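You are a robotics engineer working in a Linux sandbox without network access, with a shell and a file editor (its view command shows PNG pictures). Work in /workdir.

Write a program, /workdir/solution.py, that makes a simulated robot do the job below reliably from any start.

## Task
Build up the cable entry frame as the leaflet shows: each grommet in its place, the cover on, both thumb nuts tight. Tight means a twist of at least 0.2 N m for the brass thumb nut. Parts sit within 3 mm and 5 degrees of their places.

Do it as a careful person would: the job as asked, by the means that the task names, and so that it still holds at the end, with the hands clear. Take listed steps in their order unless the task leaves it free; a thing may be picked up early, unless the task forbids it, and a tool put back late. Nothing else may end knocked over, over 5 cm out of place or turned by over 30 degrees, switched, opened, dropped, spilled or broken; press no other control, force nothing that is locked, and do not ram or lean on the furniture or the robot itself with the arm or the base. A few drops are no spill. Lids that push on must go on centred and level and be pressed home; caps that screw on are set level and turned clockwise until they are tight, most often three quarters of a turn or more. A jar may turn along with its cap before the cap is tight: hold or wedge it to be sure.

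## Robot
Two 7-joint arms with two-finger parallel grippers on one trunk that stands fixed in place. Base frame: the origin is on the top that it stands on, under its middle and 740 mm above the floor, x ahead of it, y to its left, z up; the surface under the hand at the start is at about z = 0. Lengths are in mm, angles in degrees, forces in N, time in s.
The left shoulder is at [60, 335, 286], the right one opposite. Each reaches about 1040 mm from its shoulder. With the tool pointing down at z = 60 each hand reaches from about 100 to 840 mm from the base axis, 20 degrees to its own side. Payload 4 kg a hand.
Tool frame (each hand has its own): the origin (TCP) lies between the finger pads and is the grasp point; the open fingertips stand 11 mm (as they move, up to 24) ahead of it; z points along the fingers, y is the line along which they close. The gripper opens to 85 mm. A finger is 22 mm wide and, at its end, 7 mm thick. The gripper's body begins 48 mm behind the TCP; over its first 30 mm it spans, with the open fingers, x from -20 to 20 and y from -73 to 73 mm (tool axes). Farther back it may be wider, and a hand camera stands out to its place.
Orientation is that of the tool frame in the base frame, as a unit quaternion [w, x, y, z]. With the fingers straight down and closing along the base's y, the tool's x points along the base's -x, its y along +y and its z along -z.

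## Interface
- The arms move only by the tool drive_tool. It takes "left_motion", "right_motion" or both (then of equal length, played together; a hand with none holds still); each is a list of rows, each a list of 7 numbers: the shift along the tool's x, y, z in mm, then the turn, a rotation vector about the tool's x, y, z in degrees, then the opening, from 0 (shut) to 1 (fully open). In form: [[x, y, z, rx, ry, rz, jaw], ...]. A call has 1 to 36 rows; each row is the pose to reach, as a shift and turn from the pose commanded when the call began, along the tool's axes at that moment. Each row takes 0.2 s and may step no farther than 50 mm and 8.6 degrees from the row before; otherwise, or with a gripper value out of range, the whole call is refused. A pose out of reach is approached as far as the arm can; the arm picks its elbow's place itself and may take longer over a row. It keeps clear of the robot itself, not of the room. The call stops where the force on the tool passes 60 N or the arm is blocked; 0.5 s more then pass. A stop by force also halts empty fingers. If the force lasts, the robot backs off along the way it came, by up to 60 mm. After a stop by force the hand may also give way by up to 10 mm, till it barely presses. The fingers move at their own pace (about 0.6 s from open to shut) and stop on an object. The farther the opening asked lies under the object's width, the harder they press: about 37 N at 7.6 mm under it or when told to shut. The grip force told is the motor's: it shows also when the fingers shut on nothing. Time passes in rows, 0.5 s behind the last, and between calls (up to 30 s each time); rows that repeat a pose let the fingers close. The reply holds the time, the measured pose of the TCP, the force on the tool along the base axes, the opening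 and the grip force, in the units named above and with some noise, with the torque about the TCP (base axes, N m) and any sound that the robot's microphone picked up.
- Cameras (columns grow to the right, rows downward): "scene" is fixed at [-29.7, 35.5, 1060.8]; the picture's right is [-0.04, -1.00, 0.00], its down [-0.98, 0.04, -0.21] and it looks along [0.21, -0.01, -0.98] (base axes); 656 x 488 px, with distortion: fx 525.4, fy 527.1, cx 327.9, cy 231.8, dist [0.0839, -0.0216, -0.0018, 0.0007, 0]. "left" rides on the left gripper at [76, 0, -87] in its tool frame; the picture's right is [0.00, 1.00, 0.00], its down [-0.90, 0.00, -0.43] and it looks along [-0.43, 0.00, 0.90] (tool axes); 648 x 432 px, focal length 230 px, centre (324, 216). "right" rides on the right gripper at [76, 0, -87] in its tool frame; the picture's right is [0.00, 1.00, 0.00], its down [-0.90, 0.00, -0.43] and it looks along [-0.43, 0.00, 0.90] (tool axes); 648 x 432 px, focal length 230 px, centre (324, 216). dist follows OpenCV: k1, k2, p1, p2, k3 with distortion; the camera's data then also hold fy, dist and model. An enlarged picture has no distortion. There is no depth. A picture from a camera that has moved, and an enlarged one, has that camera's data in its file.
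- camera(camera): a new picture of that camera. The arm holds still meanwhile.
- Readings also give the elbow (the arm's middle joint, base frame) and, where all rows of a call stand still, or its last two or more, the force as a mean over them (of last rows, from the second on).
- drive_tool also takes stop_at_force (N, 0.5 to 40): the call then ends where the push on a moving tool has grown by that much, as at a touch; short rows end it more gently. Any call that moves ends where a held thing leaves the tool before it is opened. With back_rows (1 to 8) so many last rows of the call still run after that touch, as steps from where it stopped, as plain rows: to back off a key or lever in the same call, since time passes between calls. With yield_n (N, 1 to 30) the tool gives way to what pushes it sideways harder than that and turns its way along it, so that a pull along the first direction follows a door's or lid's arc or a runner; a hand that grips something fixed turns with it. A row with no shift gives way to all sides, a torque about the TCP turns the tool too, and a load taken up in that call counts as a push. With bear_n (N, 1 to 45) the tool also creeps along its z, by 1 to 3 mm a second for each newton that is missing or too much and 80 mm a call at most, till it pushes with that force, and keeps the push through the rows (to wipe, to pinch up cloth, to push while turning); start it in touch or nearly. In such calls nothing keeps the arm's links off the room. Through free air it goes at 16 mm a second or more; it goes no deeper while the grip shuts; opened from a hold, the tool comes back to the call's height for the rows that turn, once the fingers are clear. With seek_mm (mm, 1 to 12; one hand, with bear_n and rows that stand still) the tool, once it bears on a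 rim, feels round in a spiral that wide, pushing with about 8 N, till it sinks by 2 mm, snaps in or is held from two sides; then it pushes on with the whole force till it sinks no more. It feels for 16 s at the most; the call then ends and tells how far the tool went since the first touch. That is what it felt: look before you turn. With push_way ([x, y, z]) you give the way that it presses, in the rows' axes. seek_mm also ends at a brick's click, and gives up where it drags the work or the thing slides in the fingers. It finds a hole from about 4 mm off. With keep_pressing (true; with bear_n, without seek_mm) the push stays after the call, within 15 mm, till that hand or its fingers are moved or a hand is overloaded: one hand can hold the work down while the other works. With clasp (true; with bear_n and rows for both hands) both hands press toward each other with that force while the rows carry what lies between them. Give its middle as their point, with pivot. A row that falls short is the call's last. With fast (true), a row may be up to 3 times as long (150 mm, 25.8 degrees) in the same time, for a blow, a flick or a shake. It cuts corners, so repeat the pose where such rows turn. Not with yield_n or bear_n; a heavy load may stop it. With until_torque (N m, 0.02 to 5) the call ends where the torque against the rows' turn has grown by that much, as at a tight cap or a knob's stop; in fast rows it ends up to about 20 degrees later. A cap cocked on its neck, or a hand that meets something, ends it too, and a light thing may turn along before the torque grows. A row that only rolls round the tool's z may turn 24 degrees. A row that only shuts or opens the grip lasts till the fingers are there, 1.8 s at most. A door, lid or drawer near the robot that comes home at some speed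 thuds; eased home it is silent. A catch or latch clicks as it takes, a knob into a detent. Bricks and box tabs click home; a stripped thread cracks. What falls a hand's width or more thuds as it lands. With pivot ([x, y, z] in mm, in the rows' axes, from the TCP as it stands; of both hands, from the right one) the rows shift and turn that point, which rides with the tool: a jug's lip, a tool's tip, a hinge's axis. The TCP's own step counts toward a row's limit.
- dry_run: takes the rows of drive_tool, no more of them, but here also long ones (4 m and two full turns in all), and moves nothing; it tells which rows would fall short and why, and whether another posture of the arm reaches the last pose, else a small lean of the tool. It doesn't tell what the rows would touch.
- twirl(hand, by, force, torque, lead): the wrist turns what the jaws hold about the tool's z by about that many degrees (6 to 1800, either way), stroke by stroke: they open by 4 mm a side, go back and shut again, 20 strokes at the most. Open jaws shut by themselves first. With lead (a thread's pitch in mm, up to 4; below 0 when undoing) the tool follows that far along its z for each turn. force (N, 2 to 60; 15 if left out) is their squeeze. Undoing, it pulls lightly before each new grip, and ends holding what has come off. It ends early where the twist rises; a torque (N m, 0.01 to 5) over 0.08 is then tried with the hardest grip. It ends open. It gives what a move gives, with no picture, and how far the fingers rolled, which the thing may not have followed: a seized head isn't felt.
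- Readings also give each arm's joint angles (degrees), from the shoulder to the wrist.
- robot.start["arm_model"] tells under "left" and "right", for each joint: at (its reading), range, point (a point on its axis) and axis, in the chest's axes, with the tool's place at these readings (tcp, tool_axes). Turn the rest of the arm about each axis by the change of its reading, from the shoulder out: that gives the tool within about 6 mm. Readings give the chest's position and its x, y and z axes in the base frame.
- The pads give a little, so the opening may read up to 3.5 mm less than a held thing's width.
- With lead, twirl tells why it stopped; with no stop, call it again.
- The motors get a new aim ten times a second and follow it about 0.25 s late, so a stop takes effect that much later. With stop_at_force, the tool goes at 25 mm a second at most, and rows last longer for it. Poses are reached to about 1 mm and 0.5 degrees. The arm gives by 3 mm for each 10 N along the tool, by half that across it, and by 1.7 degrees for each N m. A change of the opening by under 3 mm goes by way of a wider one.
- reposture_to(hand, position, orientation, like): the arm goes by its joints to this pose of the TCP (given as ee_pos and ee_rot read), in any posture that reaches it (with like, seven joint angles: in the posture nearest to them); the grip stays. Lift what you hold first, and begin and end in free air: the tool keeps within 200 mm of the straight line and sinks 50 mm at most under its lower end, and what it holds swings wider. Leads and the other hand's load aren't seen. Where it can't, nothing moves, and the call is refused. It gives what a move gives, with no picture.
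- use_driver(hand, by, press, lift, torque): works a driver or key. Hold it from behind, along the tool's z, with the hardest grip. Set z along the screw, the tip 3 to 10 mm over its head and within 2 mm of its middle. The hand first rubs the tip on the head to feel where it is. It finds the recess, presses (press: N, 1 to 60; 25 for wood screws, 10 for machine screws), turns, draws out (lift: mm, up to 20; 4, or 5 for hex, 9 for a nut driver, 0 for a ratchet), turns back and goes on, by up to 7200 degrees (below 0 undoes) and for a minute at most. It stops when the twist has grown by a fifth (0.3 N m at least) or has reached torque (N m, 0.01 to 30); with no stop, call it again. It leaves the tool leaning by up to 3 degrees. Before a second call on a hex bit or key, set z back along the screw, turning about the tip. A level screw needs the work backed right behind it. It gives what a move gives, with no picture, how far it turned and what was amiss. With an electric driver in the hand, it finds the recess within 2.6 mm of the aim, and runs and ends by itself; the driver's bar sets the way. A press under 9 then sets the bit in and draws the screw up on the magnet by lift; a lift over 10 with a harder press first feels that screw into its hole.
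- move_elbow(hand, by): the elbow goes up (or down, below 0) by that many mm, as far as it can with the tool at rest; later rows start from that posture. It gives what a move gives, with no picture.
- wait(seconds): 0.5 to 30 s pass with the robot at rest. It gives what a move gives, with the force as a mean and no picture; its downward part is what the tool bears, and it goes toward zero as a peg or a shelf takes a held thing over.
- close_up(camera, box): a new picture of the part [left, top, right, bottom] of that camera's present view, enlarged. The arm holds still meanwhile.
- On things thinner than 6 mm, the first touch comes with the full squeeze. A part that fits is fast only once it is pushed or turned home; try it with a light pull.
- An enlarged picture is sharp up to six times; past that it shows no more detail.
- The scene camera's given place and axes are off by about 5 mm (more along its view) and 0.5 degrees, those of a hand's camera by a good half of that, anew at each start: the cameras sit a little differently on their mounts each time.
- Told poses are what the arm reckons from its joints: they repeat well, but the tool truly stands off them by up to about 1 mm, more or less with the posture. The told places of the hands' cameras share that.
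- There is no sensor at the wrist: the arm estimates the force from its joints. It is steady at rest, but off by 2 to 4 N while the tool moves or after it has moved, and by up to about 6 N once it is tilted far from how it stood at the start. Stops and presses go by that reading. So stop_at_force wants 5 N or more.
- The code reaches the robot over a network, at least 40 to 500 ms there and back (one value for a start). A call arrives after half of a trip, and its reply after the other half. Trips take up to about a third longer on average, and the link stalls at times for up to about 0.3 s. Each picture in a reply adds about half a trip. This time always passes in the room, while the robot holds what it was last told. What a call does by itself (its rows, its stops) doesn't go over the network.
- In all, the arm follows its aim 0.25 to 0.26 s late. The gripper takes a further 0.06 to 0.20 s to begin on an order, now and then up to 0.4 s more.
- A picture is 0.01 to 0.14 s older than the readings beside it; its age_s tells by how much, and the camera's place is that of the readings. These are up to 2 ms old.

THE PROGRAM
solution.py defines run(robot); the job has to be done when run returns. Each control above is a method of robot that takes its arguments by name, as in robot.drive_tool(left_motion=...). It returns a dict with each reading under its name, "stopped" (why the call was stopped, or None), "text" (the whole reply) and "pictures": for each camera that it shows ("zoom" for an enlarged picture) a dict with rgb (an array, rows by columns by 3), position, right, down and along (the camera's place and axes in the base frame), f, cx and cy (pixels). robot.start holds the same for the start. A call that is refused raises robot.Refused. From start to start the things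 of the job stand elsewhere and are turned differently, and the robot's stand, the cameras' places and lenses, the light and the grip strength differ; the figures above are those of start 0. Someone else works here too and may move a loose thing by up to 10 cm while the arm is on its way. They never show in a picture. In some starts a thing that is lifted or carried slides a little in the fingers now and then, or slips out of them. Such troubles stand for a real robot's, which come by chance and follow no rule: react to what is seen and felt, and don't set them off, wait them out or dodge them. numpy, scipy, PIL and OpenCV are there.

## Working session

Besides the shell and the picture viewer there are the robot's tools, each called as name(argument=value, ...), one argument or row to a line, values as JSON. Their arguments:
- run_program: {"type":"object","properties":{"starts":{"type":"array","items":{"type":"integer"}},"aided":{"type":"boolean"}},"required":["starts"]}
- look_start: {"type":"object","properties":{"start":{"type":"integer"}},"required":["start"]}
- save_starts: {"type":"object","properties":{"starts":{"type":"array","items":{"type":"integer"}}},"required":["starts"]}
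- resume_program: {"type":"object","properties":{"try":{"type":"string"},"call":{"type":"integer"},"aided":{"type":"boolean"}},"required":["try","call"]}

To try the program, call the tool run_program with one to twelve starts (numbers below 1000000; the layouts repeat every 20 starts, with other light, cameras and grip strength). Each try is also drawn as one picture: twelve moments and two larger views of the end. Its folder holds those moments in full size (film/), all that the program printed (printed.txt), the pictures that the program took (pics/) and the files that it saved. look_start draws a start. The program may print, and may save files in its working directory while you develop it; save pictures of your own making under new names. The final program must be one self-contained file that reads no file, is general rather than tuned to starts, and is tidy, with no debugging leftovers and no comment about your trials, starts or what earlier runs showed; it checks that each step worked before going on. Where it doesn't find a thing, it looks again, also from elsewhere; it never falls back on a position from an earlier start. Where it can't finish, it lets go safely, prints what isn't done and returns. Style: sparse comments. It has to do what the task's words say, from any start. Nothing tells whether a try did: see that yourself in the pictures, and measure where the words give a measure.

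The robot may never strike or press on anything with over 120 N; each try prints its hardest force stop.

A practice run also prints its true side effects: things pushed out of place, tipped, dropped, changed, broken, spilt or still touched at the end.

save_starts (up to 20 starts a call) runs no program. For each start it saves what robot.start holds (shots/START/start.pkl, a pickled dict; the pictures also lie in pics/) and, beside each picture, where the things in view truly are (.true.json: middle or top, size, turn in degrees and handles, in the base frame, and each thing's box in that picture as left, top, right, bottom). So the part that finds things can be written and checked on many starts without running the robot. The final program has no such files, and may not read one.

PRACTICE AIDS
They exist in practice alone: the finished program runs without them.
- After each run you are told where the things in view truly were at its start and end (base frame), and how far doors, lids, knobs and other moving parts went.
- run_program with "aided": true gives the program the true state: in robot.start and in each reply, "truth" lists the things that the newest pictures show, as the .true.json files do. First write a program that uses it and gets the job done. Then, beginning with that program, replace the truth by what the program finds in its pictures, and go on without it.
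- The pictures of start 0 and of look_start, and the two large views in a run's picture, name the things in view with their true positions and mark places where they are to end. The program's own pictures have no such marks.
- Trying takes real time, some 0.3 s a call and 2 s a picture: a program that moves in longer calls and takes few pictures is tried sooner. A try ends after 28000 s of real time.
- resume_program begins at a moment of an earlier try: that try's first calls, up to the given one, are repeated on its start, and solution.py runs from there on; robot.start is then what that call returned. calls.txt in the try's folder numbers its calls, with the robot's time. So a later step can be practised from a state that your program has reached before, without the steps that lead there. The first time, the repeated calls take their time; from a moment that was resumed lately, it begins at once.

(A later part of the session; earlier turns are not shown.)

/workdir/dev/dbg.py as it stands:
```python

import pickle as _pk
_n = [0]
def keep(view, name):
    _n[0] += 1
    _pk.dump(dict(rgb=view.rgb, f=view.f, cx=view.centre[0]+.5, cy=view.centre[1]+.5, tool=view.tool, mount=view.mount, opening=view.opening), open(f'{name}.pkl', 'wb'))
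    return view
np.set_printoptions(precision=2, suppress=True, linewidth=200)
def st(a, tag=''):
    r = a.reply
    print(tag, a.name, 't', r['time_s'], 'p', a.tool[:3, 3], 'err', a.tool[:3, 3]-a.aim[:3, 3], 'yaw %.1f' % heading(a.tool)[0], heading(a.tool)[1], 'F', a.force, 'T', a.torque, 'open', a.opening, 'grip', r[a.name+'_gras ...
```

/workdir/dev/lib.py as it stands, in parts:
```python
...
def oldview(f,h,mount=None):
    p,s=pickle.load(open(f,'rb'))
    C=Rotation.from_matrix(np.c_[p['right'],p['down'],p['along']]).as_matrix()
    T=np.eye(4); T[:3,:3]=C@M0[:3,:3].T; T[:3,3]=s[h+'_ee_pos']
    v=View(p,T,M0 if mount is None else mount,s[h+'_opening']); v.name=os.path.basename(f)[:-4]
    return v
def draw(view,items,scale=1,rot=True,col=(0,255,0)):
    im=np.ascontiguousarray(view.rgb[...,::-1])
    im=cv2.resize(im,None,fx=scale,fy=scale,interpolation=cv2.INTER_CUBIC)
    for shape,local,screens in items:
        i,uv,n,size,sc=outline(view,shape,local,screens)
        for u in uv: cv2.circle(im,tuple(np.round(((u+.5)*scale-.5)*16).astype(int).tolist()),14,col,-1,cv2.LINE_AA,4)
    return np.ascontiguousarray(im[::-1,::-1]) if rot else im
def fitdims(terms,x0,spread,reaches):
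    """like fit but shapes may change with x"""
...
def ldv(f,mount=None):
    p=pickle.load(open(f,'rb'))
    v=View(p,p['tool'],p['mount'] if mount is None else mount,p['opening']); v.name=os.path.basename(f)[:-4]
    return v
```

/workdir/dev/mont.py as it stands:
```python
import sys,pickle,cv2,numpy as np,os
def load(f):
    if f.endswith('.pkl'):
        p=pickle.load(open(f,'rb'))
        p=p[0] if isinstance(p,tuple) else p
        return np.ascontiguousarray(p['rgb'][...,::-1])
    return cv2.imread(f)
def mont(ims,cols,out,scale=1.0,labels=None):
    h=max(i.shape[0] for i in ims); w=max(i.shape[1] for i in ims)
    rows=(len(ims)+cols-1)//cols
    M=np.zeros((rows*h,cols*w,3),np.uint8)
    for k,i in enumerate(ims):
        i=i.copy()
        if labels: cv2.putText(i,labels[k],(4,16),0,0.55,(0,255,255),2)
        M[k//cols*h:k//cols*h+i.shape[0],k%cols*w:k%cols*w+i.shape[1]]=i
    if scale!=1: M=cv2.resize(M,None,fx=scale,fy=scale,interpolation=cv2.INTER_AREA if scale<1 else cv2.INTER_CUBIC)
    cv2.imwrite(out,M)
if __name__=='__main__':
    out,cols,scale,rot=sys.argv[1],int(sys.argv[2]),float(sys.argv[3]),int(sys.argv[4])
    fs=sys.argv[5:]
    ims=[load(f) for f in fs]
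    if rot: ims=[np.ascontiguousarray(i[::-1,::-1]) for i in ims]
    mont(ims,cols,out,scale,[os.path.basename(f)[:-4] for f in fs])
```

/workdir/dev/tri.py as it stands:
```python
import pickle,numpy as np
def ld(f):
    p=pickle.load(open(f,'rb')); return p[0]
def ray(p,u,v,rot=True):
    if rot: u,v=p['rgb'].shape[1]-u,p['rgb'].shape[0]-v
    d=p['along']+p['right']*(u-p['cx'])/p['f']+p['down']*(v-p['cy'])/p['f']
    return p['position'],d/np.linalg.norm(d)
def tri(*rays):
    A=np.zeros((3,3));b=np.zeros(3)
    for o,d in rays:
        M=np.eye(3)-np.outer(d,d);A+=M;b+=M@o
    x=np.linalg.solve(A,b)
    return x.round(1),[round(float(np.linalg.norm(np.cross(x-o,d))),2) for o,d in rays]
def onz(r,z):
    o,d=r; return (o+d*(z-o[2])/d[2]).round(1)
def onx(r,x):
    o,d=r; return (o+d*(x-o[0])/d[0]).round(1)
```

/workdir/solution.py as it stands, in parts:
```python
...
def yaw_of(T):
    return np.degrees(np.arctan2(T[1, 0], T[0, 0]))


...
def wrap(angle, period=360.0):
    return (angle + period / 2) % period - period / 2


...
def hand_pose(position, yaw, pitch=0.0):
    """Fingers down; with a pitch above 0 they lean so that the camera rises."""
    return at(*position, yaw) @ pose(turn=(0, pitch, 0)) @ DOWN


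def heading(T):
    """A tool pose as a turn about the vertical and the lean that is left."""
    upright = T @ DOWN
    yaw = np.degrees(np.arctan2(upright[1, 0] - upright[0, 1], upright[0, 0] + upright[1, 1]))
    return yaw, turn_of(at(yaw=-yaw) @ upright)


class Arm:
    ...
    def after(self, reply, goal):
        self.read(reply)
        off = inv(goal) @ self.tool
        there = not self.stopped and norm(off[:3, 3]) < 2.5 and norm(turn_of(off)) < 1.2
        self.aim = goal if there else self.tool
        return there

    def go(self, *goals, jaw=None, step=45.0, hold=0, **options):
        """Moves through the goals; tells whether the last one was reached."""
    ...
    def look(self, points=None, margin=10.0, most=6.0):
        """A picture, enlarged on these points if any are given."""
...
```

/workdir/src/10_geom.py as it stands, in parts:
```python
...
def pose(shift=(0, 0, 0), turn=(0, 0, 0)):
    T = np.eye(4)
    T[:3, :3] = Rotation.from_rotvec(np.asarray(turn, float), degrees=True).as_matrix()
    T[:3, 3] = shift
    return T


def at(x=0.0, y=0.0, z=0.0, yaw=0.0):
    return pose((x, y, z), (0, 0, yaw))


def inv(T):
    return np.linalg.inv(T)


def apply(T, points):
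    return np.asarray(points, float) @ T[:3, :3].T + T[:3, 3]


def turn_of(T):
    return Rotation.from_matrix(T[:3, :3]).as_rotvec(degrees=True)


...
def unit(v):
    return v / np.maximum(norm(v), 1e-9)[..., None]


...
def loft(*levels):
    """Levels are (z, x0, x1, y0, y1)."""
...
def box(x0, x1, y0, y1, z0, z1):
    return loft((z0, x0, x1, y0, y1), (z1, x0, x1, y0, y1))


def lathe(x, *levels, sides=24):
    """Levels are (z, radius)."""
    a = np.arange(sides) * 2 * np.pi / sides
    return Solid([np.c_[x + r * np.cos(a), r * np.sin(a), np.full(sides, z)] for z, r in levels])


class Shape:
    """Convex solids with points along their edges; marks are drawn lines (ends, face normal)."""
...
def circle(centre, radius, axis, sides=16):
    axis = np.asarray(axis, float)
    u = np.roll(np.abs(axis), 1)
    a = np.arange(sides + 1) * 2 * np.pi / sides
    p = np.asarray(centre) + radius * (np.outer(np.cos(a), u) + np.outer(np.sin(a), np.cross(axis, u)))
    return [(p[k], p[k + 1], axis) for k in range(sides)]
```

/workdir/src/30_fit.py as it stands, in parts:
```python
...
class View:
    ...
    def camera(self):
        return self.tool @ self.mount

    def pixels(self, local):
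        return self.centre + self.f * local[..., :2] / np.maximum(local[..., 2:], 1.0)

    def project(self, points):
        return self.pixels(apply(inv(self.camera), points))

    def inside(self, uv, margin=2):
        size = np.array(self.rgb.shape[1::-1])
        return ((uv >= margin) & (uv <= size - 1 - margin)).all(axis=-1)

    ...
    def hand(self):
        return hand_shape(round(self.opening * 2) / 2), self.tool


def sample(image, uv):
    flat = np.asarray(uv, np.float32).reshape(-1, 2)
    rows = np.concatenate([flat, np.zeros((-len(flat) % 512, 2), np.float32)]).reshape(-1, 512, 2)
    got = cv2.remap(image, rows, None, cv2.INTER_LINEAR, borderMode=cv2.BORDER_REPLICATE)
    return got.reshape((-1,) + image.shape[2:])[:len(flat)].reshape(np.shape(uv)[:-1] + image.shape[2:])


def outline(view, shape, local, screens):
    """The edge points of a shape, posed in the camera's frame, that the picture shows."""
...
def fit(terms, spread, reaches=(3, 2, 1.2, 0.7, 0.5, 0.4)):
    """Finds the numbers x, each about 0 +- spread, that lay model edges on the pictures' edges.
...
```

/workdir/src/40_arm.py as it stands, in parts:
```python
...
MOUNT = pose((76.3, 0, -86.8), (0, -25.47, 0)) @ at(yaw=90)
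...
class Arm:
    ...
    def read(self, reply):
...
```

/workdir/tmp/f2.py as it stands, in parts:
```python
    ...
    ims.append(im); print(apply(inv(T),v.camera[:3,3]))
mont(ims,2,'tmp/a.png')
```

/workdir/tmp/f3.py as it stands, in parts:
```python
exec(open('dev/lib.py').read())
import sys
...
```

View /workdir/tmp/aleft.png

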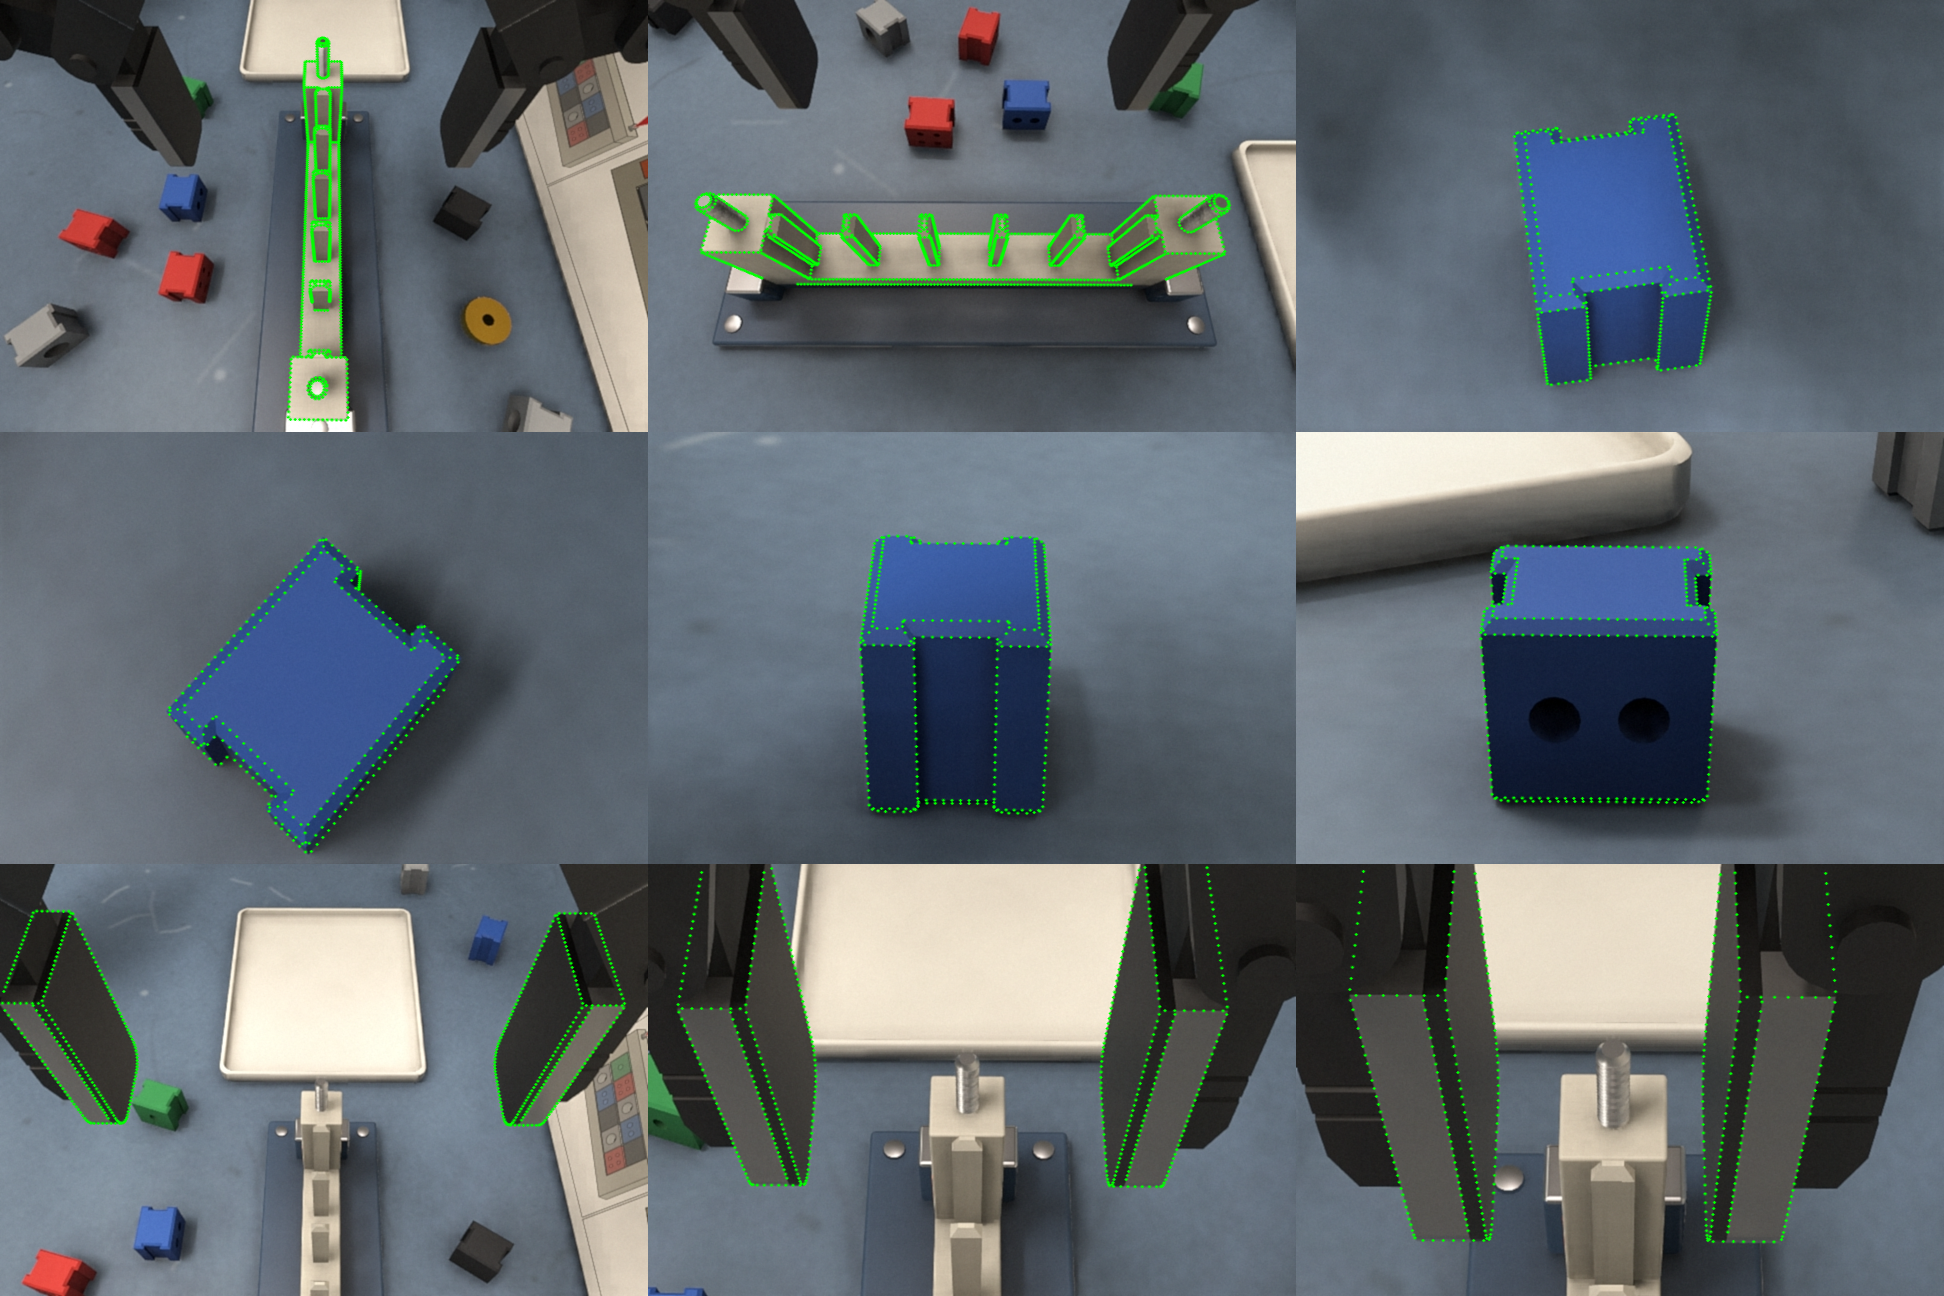

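```bash
cd /workdir; cat > tmp/f4.py <<'E'
exec(open('dev/lib.py').read())
ML=MOUNT@pose((-1.88,3.24,2.17),(-.15,.05,-.26))
R='runs/003_start0/'
def ov(n):
    v=oldview(R+n+'.pkl','left',ML)
    p=pickle.load(open(R+n+'.pkl','rb'))[0]
    v.tool[:3,3]=p['position']-v.tool[:3,:3]@MOUNT[:3,3]
    return v
V=[ov('nut'),ov('nut2')]
def nut(r,z0,h,rb,rh): return Shape([lathe(0,(z0,r),(h,r),sides=36),lathe(0,(0,rb),(z0,rb))],circle((0,0,h),rh,(0,0,1)),step=1)
def terms(x): return [(v,nut(*x[:5]),inv(v.camera)@at(x[5],x[6],x[7]),()) for v in V]
x,s,sd=fitdims(terms,[13,5,15,8,3.2,403,47,0],[1,1,.1,1,1,2,2,.5],(2,1.5,1,.7,.5,.4));print(x,s,sd)
ims=[draw(v,[(s,l,c)]) for v,s,l,c in terms(x)]
def ray(v,u,w):
    uv=np.array([648-u-.5,432-w-.5]);d=np.r_[(uv-v.centre)/v.f,1]@v.camera[:3,:3].T;return v.camera[:3,3],unit(d)
from tri import tri,onz
a1,az,b1,bz,fr,fr2=[ov(n) for n in('frz1','frz','fr2z1','fr2z','fr','fr2')]
o=np.array([310,90,0])
for n,r in dict(orTL=(ray(a1,1448-1296,264),ray(b1,1442-1296,208)),orBR=(ray(a1,1553-1296,285),ray(b1,1540-1296,274)),rivL=(ray(az,727-648,292),ray(bz,688-648,308)),rivR=(ray(az,1209-648,296),ray(bz,1246-648,310)),plFL=(ray(az,706-648,312),ray(bz,659-648,328)),plFR=(ray(az,1229-648,316),ray(bz,1276-648,331)),clFL=(ray(a1,1390-1296,320),ray(b1,1354-1296,323)),clFR=(ray(a1,1470-1296,321),ray(b1,1440-1296,323))).items(): print(n,tri(*r)[0]-o)
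# leaflet
lz=ov('leafz');lf=ov('leaf')
def fitl(x):
    L=at(x[0],x[1],0,x[2])@pose(turn=(x[3],0,0))
    return L
W=[ov(n) for n in('leaf','leafz','fr','fr2','fr2z')]+[ldv('runs/005_start0/other0.pkl')][:0]
def card(w,l,z0): return Shape([box(-w,w,z0,l,-2,0)],step=4)
def terms2(x): return [(v,card(*x[4:7]),inv(v.camera)@fitl(x),[v.hand()]) for v in W]
x,s,sd=fitdims(terms2,[460,34.3,-89,54,210,325,2],[10,5,2,3,3,8,.1],(14,12,10,8,6,4,3,2,1.5,1));print(x,s,sd)
ims+=[draw(v,[(s,l,c)]) for v,s,l,c in terms2(x)][:4]
mont(ims,3,'tmp/a.png')
L=fitl(x)
a,b=np.meshgrid(np.arange(-220,220,1/3),np.arange(340,-10,-1/3))
P=apply(L,np.stack([a,b,0*a],-1))
im=np.zeros(a.shape+(3,),np.uint8)
for n in('fr2','leaf','leafz','leaf5'):
    v=ov(n);uv=v.project(P);m=v.inside(uv);im[m]=sample(v.rgb,uv)[m][...,::-1]
for g in range(-200,201,20): cv2.line(im,((g+220)*3,0),((g+220)*3,2000),(0,255,0),1); cv2.putText(im,str(g),((g+220)*3,1040),0,.5,(0,0,255),1)
for g in range(0,340,20): cv2.line(im,(0,(340-g)*3),(2000,(340-g)*3),(0,255,0),1); cv2.putText(im,str(g),(0,(340-g)*3),0,.5,(0,0,255),1)
cv2.imwrite('tmp/b.png',im)
E
python3 tmp/f4.py
```

```text
[ 12.37   5.    14.99   8.25   3.25 402.38  46.94  -0.24] 0.8167666940156395 [0.06 0.2  0.1  0.34 0.14 0.16 0.08 0.18]
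orTL [-9.8 81.5 50.8]
orBR [-10.1  68.5  37.8]
rivL [-25.6 105.7   8.7]
rivR [ -26.4 -106.     9.2]
plFL [-33.6 113.3   6.7]
plFR [ -34.4 -114.     6.8]
clFL [-15.1  99.8  31. ]
clFR [-15.3  85.1  31.2]
[465.41  34.95 -89.7   55.62 209.85 318.07   2.  ] 0.6465303692941435 [0.37 0.45 0.13 0.22 0.41 0.73 0.1 ]
```

View /workdir/tmp/a.png

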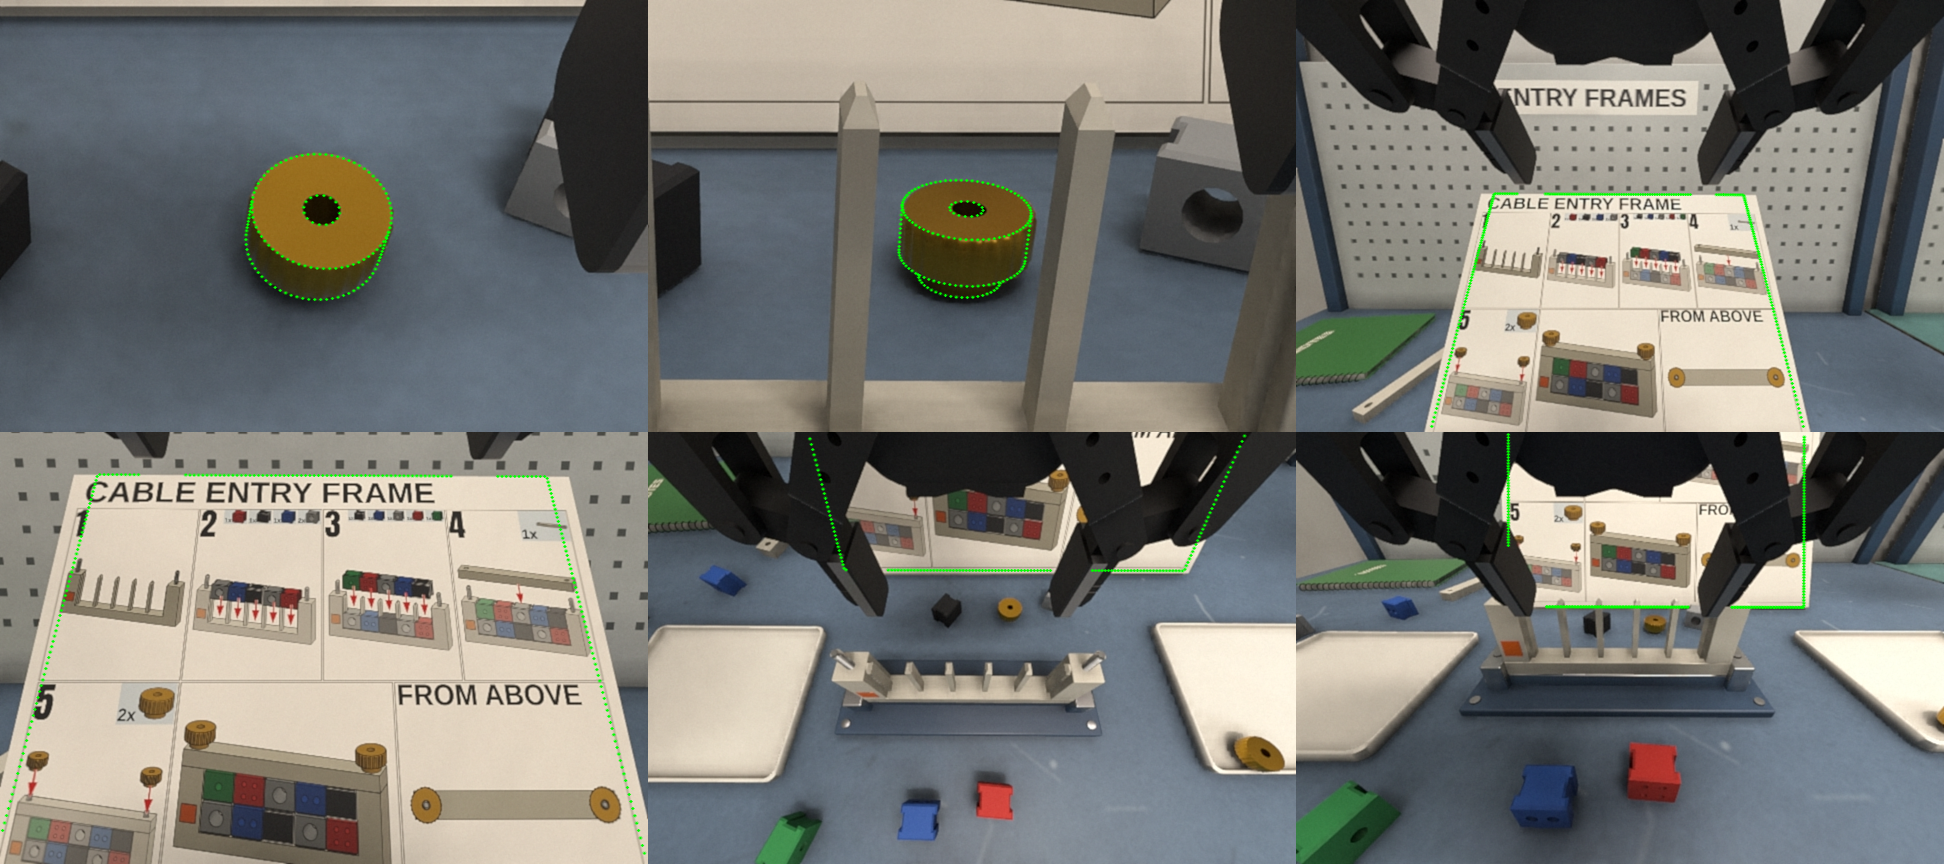

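View /workdir/tmp/b.png

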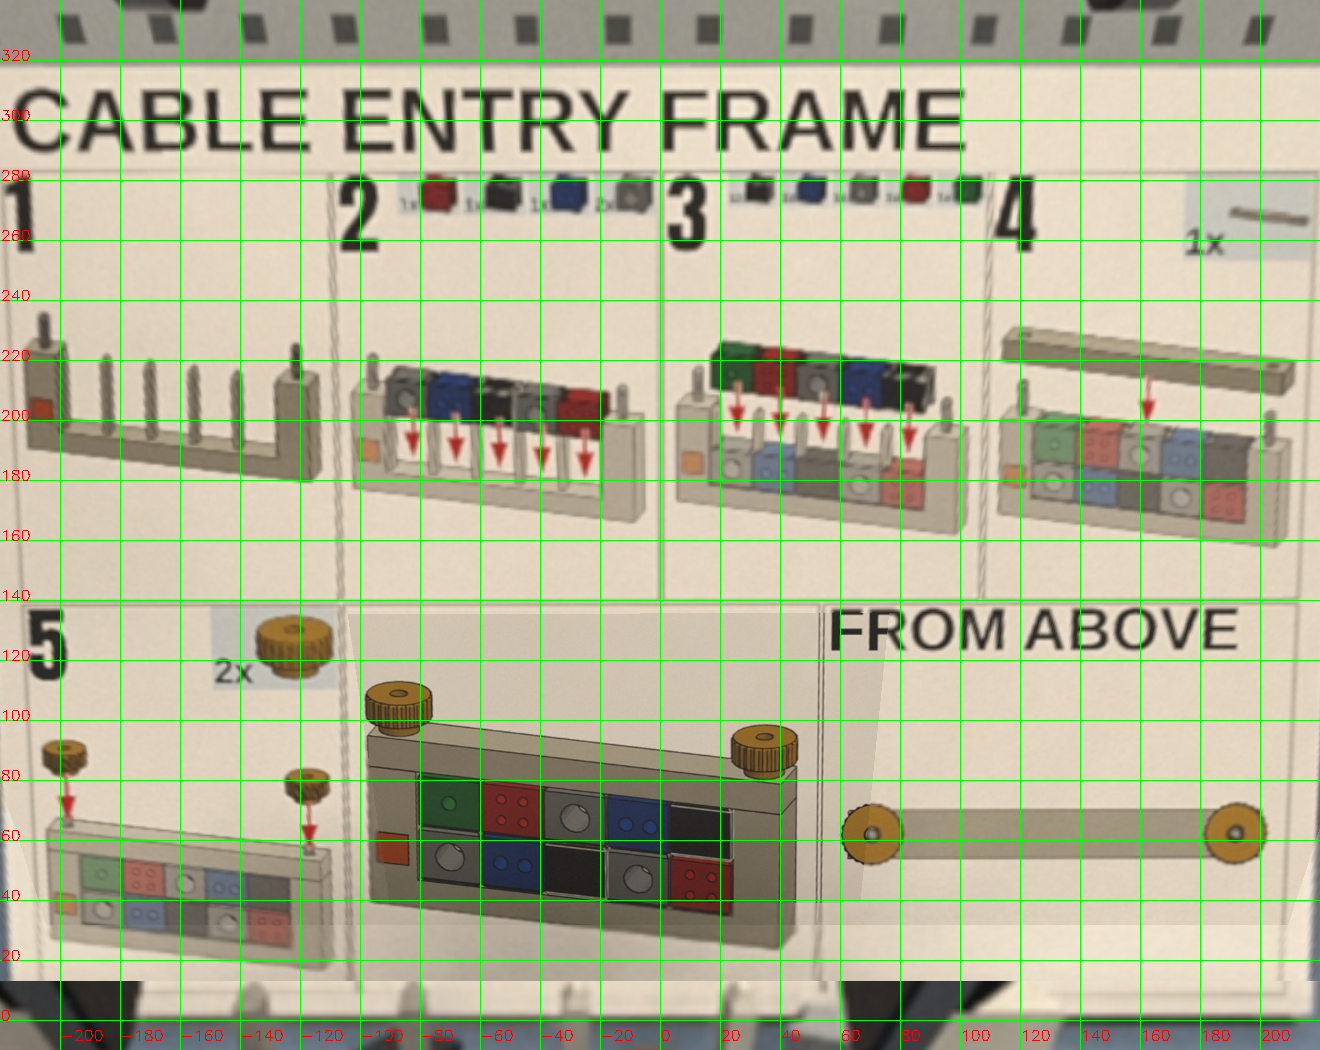

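```bash
cd /workdir; cat > src/20_parts.py <<'E'

# ---------------------------------------------------------------- what the things look like

PITCH, ROW, FLOOR, POST_TOP, STUD_X, STUD_TOP = 26.0, 23.0, 32.0, 78.5, 75.0, 98.8


def frame_shape():
    """The frame in its fixture: x along it, the orange mark at -x on the -y face."""
    def rib(x0, x1, cut0, cut1):
        return loft((FLOOR, x0, x1, -4, 4), (POST_TOP - 3, x0, x1, -4, 4),
                    (POST_TOP, x0 + cut0, x1 - cut1, -2.2, 2.2))

    solids = [box(-85, 85, -10, 10, 20, FLOOR), rib(-65.5, -63, 0, 1.25), rib(63, 65.5, 1.25, 0)]
    solids += [rib(k * PITCH - 2, k * PITCH + 2, 1.25, 1.25) for k in (-1.5, -0.5, 0.5, 1.5)]
    fixture = [box(-114, 114, -34, 34, 0, 7), box(-85, 85, -9.9, 9.9, 7, 20)]
    for s in (-1, 1):
        solids.append(box(s * 65.5, s * 85, -10, 10, FLOOR, POST_TOP))
        solids.append(lathe(s * STUD_X, (POST_TOP, 2.9), (STUD_TOP - 1, 2.9), (STUD_TOP, 2.1), sides=16))
        fixture.append(box(s * 85.1, s * 100, -15, 15, 7, 31))
    return Shape(solids, plain=fixture)


def grommet_shape():
    def block(x, y0, y1, cut):
        return loft(*[(z, -x + 1.2 * k, x - 1.2 * k, y0 + cut * k, y1 - cut * k)
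                      for z, k in ((-11.5, 1), (-10.3, 0), (10.3, 0), (11.5, 1))])

    return Shape([block(12.55, 4.4, 10, 1.2), block(12.55, -10, -4.4, 1.2), block(10.7, -7, 7, 0)], step=1.0)


FRAME = frame_shape()
GROMMET = grommet_shape()
COVER = Shape([box(-85, 85, -10, 10, -6.5, 6.5)],
              [m for x in (-STUD_X, STUD_X) for s in (-1, 1) for m in circle((x, 0, s * 6.5), 3.5, (0, 0, s))])
NUT = Shape([lathe(0, (-2.5, 12.5), (7.5, 12.5), sides=36), lathe(0, (-7.5, 8.25), (-2.5, 8.25))],
            [m for s in (-1, 1) for m in circle((0, 0, s * 7.5), 3.25, (0, 0, s))], step=1.0)


def tip_depth(opening):
    """How far the fingertips stand ahead of the TCP."""
    return np.sqrt(57.2 ** 2 - (opening / 2 - 5.45) ** 2) - 32.85


def pad_solids(opening):
    tip = tip_depth(opening)
    levels = [(tip - 37.35, 10.9)] + [(tip - 4.9 + 4.9 * np.sin(a), 6 + 4.9 * np.cos(a))
                                      for a in np.linspace(0, np.pi / 2, 5)]
    return [loft(*[(z, -x, x, s * (opening / 2 + 0.1), s * (opening / 2 + 6.7)) for z, x in levels])
            for s in (-1, 1)]


def pads_shape(opening):
    tip, y = tip_depth(opening), opening / 2 + 1.6
    seams = [((10.9, s * y, tip - 37.35), (10.9, s * y, tip - 4.9), (1, 0, 0)) for s in (-1, 1)]
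    backs = [box(-7.5, 7.5, s * (y + 5.2), s * (y + 12), tip - 45, tip - 7) for s in (-1, 1)]
    return Shape(pad_solids(opening), seams, step=1.0, plain=backs)


@lru_cache(None)
def hand_shape(opening):
    tip, y = tip_depth(opening), opening / 2
    solids = pad_solids(opening)
    for s in (-1, 1):
        solids.append(box(-8, 8, s * (y + 6), s * (y + 14), tip - 40, tip - 7))
        solids.append(loft((tip - 37.5, -13, 13, s * (y + 1), s * (y + 16)),
                           (tip - 49, -17, 17, s * (y + 0.5), s * (y + 35)), (-90, -20, 20, s * 5, s * 72)))
    solids += [box(-20, 20, -25, 25, -90, -50), lathe(0, (-200, 39), (-85, 39), sides=12),
               lathe(0, (-360, 52), (-200, 48), sides=12), box(-56, -30, -22, 22, -126, -82),
               box(38, 82, -50, 50, -185, -140)]
    return Shape(solids, step=6.0)


LENS = Shape([box(38, 100, -20, 20, -130, -82)], step=6.0)

E
cat >> src/30_fit.py <<'E'

def edge_maps(view, slack):
    """For eight directions, how strong an edge lies within slack px of each pixel."""
    dx, dy = (cv2.Sobel(view.tone, cv2.CV_32F, *d, scale=0.125) for d in ((1, 0), (0, 1)))
    xx, yy, xy = (dx * dx).sum(axis=2), (dy * dy).sum(axis=2), (dx * dy).sum(axis=2)
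    direction = np.arctan2(2 * xy, xx - yy) / 2
    size = np.sqrt(xx + yy)
    floor = 1.5 * np.median(size)
    strength = np.maximum(size - floor, 0) / (size + floor + 0.02)
    disc = cv2.getStructuringElement(cv2.MORPH_ELLIPSE, (2 * int(slack) + 1,) * 2)
    maps = [cv2.dilate((strength * np.cos(direction - k * np.pi / 8) ** 12).astype(np.float32), disc)
            for k in range(8)]
    return np.stack([cv2.GaussianBlur(m, (0, 0), max(0.5, slack / 2)) for m in maps])


def search(view, shape, poses, shifts, slack, screens=(), keep=3):
    """The best (score, pose) pairs among the poses, each tried at all shifts; slack is in mm."""
    back = inv(view.camera)
    maps = edge_maps(view, slack * view.f / max(40, (back @ poses[0])[2, 3]))
    limit = np.array(view.rgb.shape[1::-1]) - 1
    ranked = []
    for T in poses:
        i, _, normals, size, _ = outline(view, shape, back @ T, screens)
        if len(i) < 20:
            continue
        few = slice(None, None, len(i) // 200 + 1)
        bins = np.round(np.arctan2(normals[few, 1], normals[few, 0]) * 8 / np.pi).astype(int) % 8
        uv = view.pixels(apply(back @ T, shape.points[i[few]]) + (shifts @ back[:3, :3].T)[:, None])
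        uv = np.clip(np.round(uv), 0, limit).astype(int)
        score = maps[bins, uv[..., 1], uv[..., 0]] @ size[few] / size[few].sum()
        ranked.append((score.max(), pose(shifts[score.argmax()]) @ T))
    return sorted(ranked, key=lambda r: -r[0])[:keep]


def grid(x, y, z=0.0, step=1.0):
    axes = [np.arange(-int(r / step), int(r / step) + 1) * step for r in (x, y, z)]
    return np.stack(np.meshgrid(*axes), axis=-1).reshape(-1, 3)


def refine(views, shape, T, spread, screens=(), reaches=(2, 1.2, 0.7, 0.5, 0.4)):
    """Fits a shape near pose T; spread is that of its shift and turn along the base axes."""
    def moved(x):
        return pose(T[:3, 3] + x[:3], x[3:]) @ pose(-T[:3, 3]) @ T

    x, support = fit(lambda x: [(v, shape, inv(v.camera) @ moved(x), [v.hand(), *screens]) for v in views],
                     spread, reaches)
    return moved(x), support


def find_mount(views):
    """Where the camera truly sits on the hand, from pictures of the finger pads."""
    view, pads = views[0], [pads_shape(v.opening) for v in views]
    best = (view.mount, 0.0)
    for depth in (0, -3, 3, -6, 6):
        start = view.tool @ pose(depth * view.mount[:3, 2])
        across = grid(9, 9, step=0.75) @ view.camera[:3, :3].T
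        for _, T in search(view, pads[0], [start], across, 0.6):
            rough = inv(T) @ view.camera
            x, support = fit(lambda x: [(v, s, inv(rough @ pose(x[:3], x[3:])), ()) for v, s in zip(views, pads)],
                             (3, 3, 3, 0.3, 0.3, 0.3), (1.5, 1, 0.6, 0.4, 0.3, 0.3))
            best = max(best, (rough @ pose(x[:3], x[3:]), support), key=lambda b: b[1])
    return best

E
cat > tmp/f5.py <<'E'
exec(open('dev/lib.py').read())
import time
R='runs/005_start0/'
for h in('left','right'):
  for ks in((0,3),(3,0),(2,),(1,4),(2,0,4)):
    t=time.time()
    M,s=find_mount([ldv(R+f'{h}_fing{k}.pkl') for k in ks]);D=inv(MOUNT)@M
    print(h,ks,D[:3,3],turn_of(D),s,apply(inv(M),[0,0,60]),round(time.time()-t,1))
print(apply(inv(MOUNT@pose((-1.88,3.24,2.17),(-.15,.05,-.26))),[0,0,60]))
E
python3 tmp/f5.py
```

```text
left (0, 3) [-1.81  3.47  2.05] [-0.05  0.03 -0.21] 0.9003265725286443 [  1.72   2.16 163.3 ] 0.8
left (3, 0) [-1.81  3.47  2.05] [-0.05  0.03 -0.21] 0.9003386201005118 [  1.72   2.16 163.3 ] 0.9
left (2,) [-1.83  3.29  2.02] [-0.14  0.03 -0.22] 0.9116236234165639 [  1.73   2.09 163.33] 0.8
left (1, 4) [-1.84  3.1   1.5 ] [-0.18  0.04 -0.19] 0.915115763836066 [  1.72   2.15 163.86] 0.9
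left (2, 0, 4) [-1.85  3.41  2.06] [-0.08  0.04 -0.23] 0.9074763340321812 [  1.72   2.14 163.29] 0.9
right (0, 3) [-0.35 -0.6   5.82] [0.16 0.13 0.11] 0.9566911472092657 [  0.01   6.8  159.51] 0.8
right (3, 0) [-0.35 -0.6   5.82] [0.16 0.13 0.11] 0.9566911472092655 [  0.01   6.8  159.51] 0.9
right (2,) [-0.33 -0.52  6.2 ] [0.19 0.12 0.12] 0.9387547057298589 [  0.02   6.8  159.12] 0.8
right (1, 4) [-0.32 -0.46  6.23] [0.21 0.12 0.13] 0.9232591072962903 [  0.01   6.8  159.09] 0.8
right (2, 0, 4) [-0.31 -0.71  6.04] [0.09 0.1  0.12] 0.9487571543641615 [  0.03   6.73 159.3 ] 0.9
[  1.73   2.1  163.18]
```

```bash
cd /workdir; sed -i 's/for depth in (0, -3, 3, -6, 6):/for depth in range(-9, 10, 3):/' src/30_fit.py; cat > dev/exp.py <<'E'
def corners(shape, T):
    return apply(T, shape.corners)
def run(robot):
    a, b = Arm(robot, 'left'), Arm(robot, 'right')
    b.go(hand_pose((300, -520, 330), -90))
    a.go(hand_pose((310, 90, 200), 90), hold=2)
    vs = []
    for j in (85, 34):
        a.go(jaw=j, hold=3)
        vs.append(a.look(corners(pads_shape(a.opening), a.tool), 3))
    a.mount, s = find_mount(vs); print('mount', s)
    F = at(310, 90, 0, -90)
    def pick(shape, T, depth, width, yaw, name):
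        G = hand_pose(T[:3, 3] + [0, 0, depth], yaw)
        a.go(hand_pose([*a.aim[:2, 3], 170], heading(a.aim)[0]), hand_pose([*T[:2, 3], 170], yaw), at(z=45) @ G, jaw=width+14, hold=3); st(a, 'hover')
        v = keep(a.look(corners(shape, T), 6), name+'_hover')
        T, s = refine([v], shape, T, (3, 3, .5, .5, .5, 3 if shape is not NUT else .01), [(FRAME, F)]); print('part', T[:3, 3], yaw_of(T), s)
        if shape is not NUT: yaw = yaw + wrap(yaw_of(T)-yaw, 180)
        G = hand_pose(T[:3, 3] + [0, 0, depth], yaw)
        a.go(at(z=25) @ G, G, hold=2, stop_at_force=10); st(a, 'down')
        a.go(jaw=width-5, hold=4); st(a, 'shut')
        H = inv(a.tool) @ T
        a.go(at(z=40) @ G, hold=2); st(a, 'up')
        return inhand(shape, H, name+'_up')[0]
    def inhand(shape, H, name, extra=None):
        pts = corners(shape, a.tool @ H)
        v = keep(a.look(pts if extra is None else np.r_[pts, extra], 5), name)
        T, s = refine([v], shape, v.tool @ H, (2, 2, 2, 2, 2, 2)); H2 = inv(v.tool) @ T
        D = H2 @ inv(H)
        print(name, 'held', H2[:3, 3], 'was', H[:3, 3], turn_of(D), s)
        return H2, v
    def put(shape, H, local, above, name, push):
        nonlocal F
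        target = F @ local
        if shape is NUT:
            G = hand_pose(target[:3, 3] + [0, 0, H[2, 3]], 90)
            H = inv(G) @ target @ pose(-(inv(target) @ G @ H)[:3, 3]*0) ; H[:3, 3] = H0[:3, 3]
        else:
            if abs(wrap(heading(target @ inv(H))[0] - 90)) > 90: local = local @ at(yaw=180)
        local = inv(F) @ (F @ local)
        G = F @ local @ inv(H)
        G = hand_pose(G[:3, 3], heading(G)[0])
        up = 98 + 15 + 35 
        a.go(hand_pose([*a.aim[:2, 3], 170], heading(a.aim)[0]), hand_pose([*G[:2, 3], 170], heading(G)[0]), at(z=above) @ G, hold=3); st(a, 'above')
        H, v = inhand(shape, H, name+'_above', apply(F @ at(local[0, 3]), [(x, y, z) for x in (-45, 45) for y in (-10, 10) for z in (60, 80)]))
        F2, s = refine([v], FRAME, F, (1, 1, .5, .1, .1, .2), [(shape, v.tool @ H)]); print('frame', F2[:3, 3], yaw_of(F2), s)
        F = F2
        T = F @ local
        if shape is NUT: G = hand_pose(T[:3, 3] + [0, 0, H[2, 3]], 90)
        else:
            G = T @ inv(H); G = hand_pose(G[:3, 3], heading(G)[0]); G[:3, 3] += T[:3, 3] - (G @ H)[:3, 3]
        a.go(at(z=above) @ G, hold=2); st(a, 'aligned')
        for z in np.linspace(above, -push, 5)[1:]:
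            ok = a.go(at(z=z) @ G, stop_at_force=12, hold=2); st(a, 'z %.1f rel %.2f' % (z, a.tool[2, 3]-G[2, 3]))
            if not ok: print(a.reply['text'].split('chest')[0][-300:]); break
        return G, H
    for name, T, slot in (('black', at(400, 114, 11.5, -34), (-2, 0)), ('grey', at(416, -6, 11.5, -115), (-1, 0)), ('blue', at(438, 371, 11.5, -111), (-2, 1))):
        yaw = 110 + wrap(yaw_of(T)-110, 180)
        H = pick(GROMMET, T, 22, 20, yaw, name)
        local = at(slot[0]*PITCH, 0, FLOOR+11.5+ROW*slot[1])
        G, H = put(GROMMET, H, local, 60-ROW*slot[1], name, 3)
        a.go(jaw=28, hold=3); st(a, 'open')
        a.go(at(z=80) @ G, hold=2); st(a, 'away')
        v = keep(a.look(corners(GROMMET, F @ local), 25), name+'_in')
        T, s = refine([v], GROMMET, F @ local, (1, 1, 1, 1, 1, 1), [(FRAME, F)]); print('seated', (inv(F @ local) @ T)[:3, 3], s)
    H = pick(COVER, at(570, 321, 6.5, 163), 21, 20, 163, 'cover')
    G, H = put(COVER, H, at(0, 0, POST_TOP+6.5), 30, 'cover', 3)
    a.go(jaw=30, hold=3); st(a, 'open')
    a.go(at(z=80) @ G, hold=2); st(a, 'away')
    keep(a.look(corners(FRAME, F), 5), 'cover_in')
    H0 = H = pick(NUT, at(403, 47, 7.5), 21, 25, 90, 'nut')
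    G, H = put(NUT, H, at(-STUD_X, 0, STUD_TOP+7.5), 30, 'nut', 8)
    print('CALLS END')
    for k in range(3):
        r = robot.twirl(hand='left', by=720, force=15, torque=0.3, lead=1.0)
        a.after(r, a.aim); st(a, 'twirl'); print(r['text'], [k for k in r])
        keep(a.look(apply(F, [(-90, -15, 80), (-60, 15, 115)]), 10), f'twirl{k}')
E
cat src/*.py dev/dbg.py dev/exp.py > solution.py
```

```text
(no output)
```

run_program(
  starts=[0],
)

```text
start 0: the program ran to its end; ended at 130 s after 86 calls; force stops 1, the hardest at 69 N; side effects: none; picture: runs/006_start0/film.png
truly, at the start (base frame, mm): grey grommet middle [416.0, -6.0, 12.0], turned -115.0 degrees; blue grommet middle [438.0, 371.0, 12.0], turned -111.0 degrees; black grommet middle [400.0, 114.0, 12.0], turned -34.0 degrees; grey grommet middle [159.0, 37.0, 12.0], turned 43.0 degrees; red grommet middle [230.0, 71.0, 12.0], turned 86.0 degrees; green grommet middle [205.0, 213.0, 12.0], turned -19.0 degrees; red grommet middle [167.0, 98.0, 12.0], turned 165.0 degrees; grey grommet middle [386.0, 454.0, 12.0], turned 87.0 degrees; blue grommet middle [218.0, 124.0, 12.0], turned 89.0 degrees; black grommet middle [141.0, -108.0, 12.0], turned 157.0 degrees; frame cover middle [570.0, 321.0, 7.0], turned 163.0 degrees; brass thumb nut middle [403.0, 47.0, 8.0], turned 91.0 degrees; brass thumb nut middle [261.0, -142.0, 12.0], turned -108.0 degrees; leaflet middle [556.0, 36.0, 133.0], turned -89.0 degrees; white parts tray middle [318.0, -189.0, 6.0], turned -90.0 degrees; white parts tray middle [310.0, 325.0, 6.0], turned -90.0 degrees
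truly, at the end (base frame, mm): grey grommet middle [310.0, 116.0, 44.0], turned -90.0 degrees; blue grommet middle [310.0, 142.0, 67.0], turned -90.0 degrees; black grommet middle [310.0, 142.0, 44.0], turned -90.0 degrees; grey grommet middle [159.0, 37.0, 12.0], turned 43.0 degrees; red grommet middle [230.0, 71.0, 12.0], turned 86.0 degrees; green grommet middle [205.0, 213.0, 12.0], turned -19.0 degrees; red grommet middle [167.0, 98.0, 12.0], turned 165.0 degrees; grey grommet middle [386.0, 454.0, 12.0], turned 87.0 degrees; blue grommet middle [218.0, 124.0, 12.0], turned 89.0 degrees; black grommet middle [141.0, -108.0, 12.0], turned 157.0 degrees; frame cover middle [411.0, 93.0, 16.0], turned 180.0 degrees; brass thumb nut middle [358.0, -15.0, 8.0], turned -142.0 degrees; brass thumb nut middle [261.0, -142.0, 12.0], turned -108.0 degrees; white parts tray middle [310.0, 325.0, 6.0], turned -90.0 degrees; leaflet middle [552.0, -94.0, 133.0], turned -74.0 degrees; white parts tray middle [318.0, -189.0, 6.0], turned -90.0 degrees
.0, 320.2, 694.9]
right_ee_pos: [299.7, -520.1, 329.7]
right_ee_rot: [0.001, 0.707, 0.707, 0.001]
right_force: [0.0, -0.8, 0.8]
right_mean force: [-0.16, -0.27, 0.46]
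right_torque: [0.2, -0.15, 0.05]
right_opening: 85.0
right_grasp_force: 0.1
right_joint angles: [-44.3, -0.1, -5.5, 102.4, -0.1, 77.5, 128.9]
right_elbow: [54.9, -333.1, 707.1]
chest position: [0.2, 0.1, 285.9]
chest axes: [[1.0, 0.0, 0.0], [0.0, 1.0, 0.0], [0.0, 0.0, 1.0]]
stops so far: 1, the hardest at 69 N
fingers rolled: 0.0
strokes: 0
stopped: the jaws are shut, and hold nothing ['stopped', 'text', 'time_s', 'left_ee_pos', 'left_ee_rot', 'left_force', 'left_mean force', 'left_torque', 'left_opening', 'left_grasp_force', 'left_joint angles', 'left_elbow', 'right_ee_pos', 'right_ee_rot', 'right_force', 'right_mean force', 'right_torque', 'right_opening', 'right_grasp_force', 'right_joint angles', 'right_elbow', 'chest position', 'chest axes', 'stops so far', 'fingers rolled', 'strokes', 'pictures']
twirl left t 130.0 p [311.  164.6 158.7] err [0. 0. 0.] yaw 89.7 [0.08 0.24 0.  ] F [ 0.8 -0.2  1.4] T [ 0.01  0.01 -0.03] open 0.0 grip 27.8 q [9.7, 13.9, -27.5, 124.4, 8.9, 43.5, 47.3] the jaws are shut, and hold nothing 
time_s: 130.0
left_ee_pos: [311.0, 164.6, 158.7]
left_ee_rot: [-0.002, -0.705, 0.709, -0.001]
left_force: [0.8, -0.2, 1.4]
left_mean force: [0.71, -0.38, 1.44]
left_torque: [0.01, 0.01, -0.03]
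left_opening: 0.0
left_grasp_force: 27.8
left_joint angles: [9.7, 13.9, -27.5, 124.4, 8.9, 43.5, 47.3]
left_elbow: [158.0, 320.2, 694.9]
right_ee_pos: [299.7, -520.1, 329.7]
right_ee_rot: [0.001, 0.707, 0.707, 0.001]
right_force: [-0.2, -0.5, 0.4]
right_mean force: [-0.27, -0.52, 0.64]
right_torque: [0.11, -0.18, 0.01]
right_opening: 85.0
right_grasp_force: 0.1
right_joint angles: [-44.3, -0.1, -5.5, 102.4, -0.1, 77.5, 128.9]
right_elbow: [54.9, -333.1, 707.1]
chest position: [0.2, 0.1, 285.9]
chest axes: [[1.0, 0.0, 0.0], [0.0, 1.0, 0.0], [0.0, 0.0, 1.0]]
stops so far: 1, the hardest at 69 N
fingers rolled: 0.0
strokes: 0
stopped: the jaws are shut, and hold nothing ['stopped', 'text', 'time_s', 'left_ee_pos', 'left_ee_rot', 'left_force', 'left_mean force', 'left_torque', 'left_opening', 'left_grasp_force', 'left_joint angles', 'left_elbow', 'right_ee_pos', 'right_ee_rot', 'right_force', 'right_mean force', 'right_torque', 'right_opening', 'right_grasp_force', 'right_joint angles', 'right_elbow', 'chest position', 'chest axes', 'stops so far', 'fingers rolled', 'strokes', 'pictures']
```

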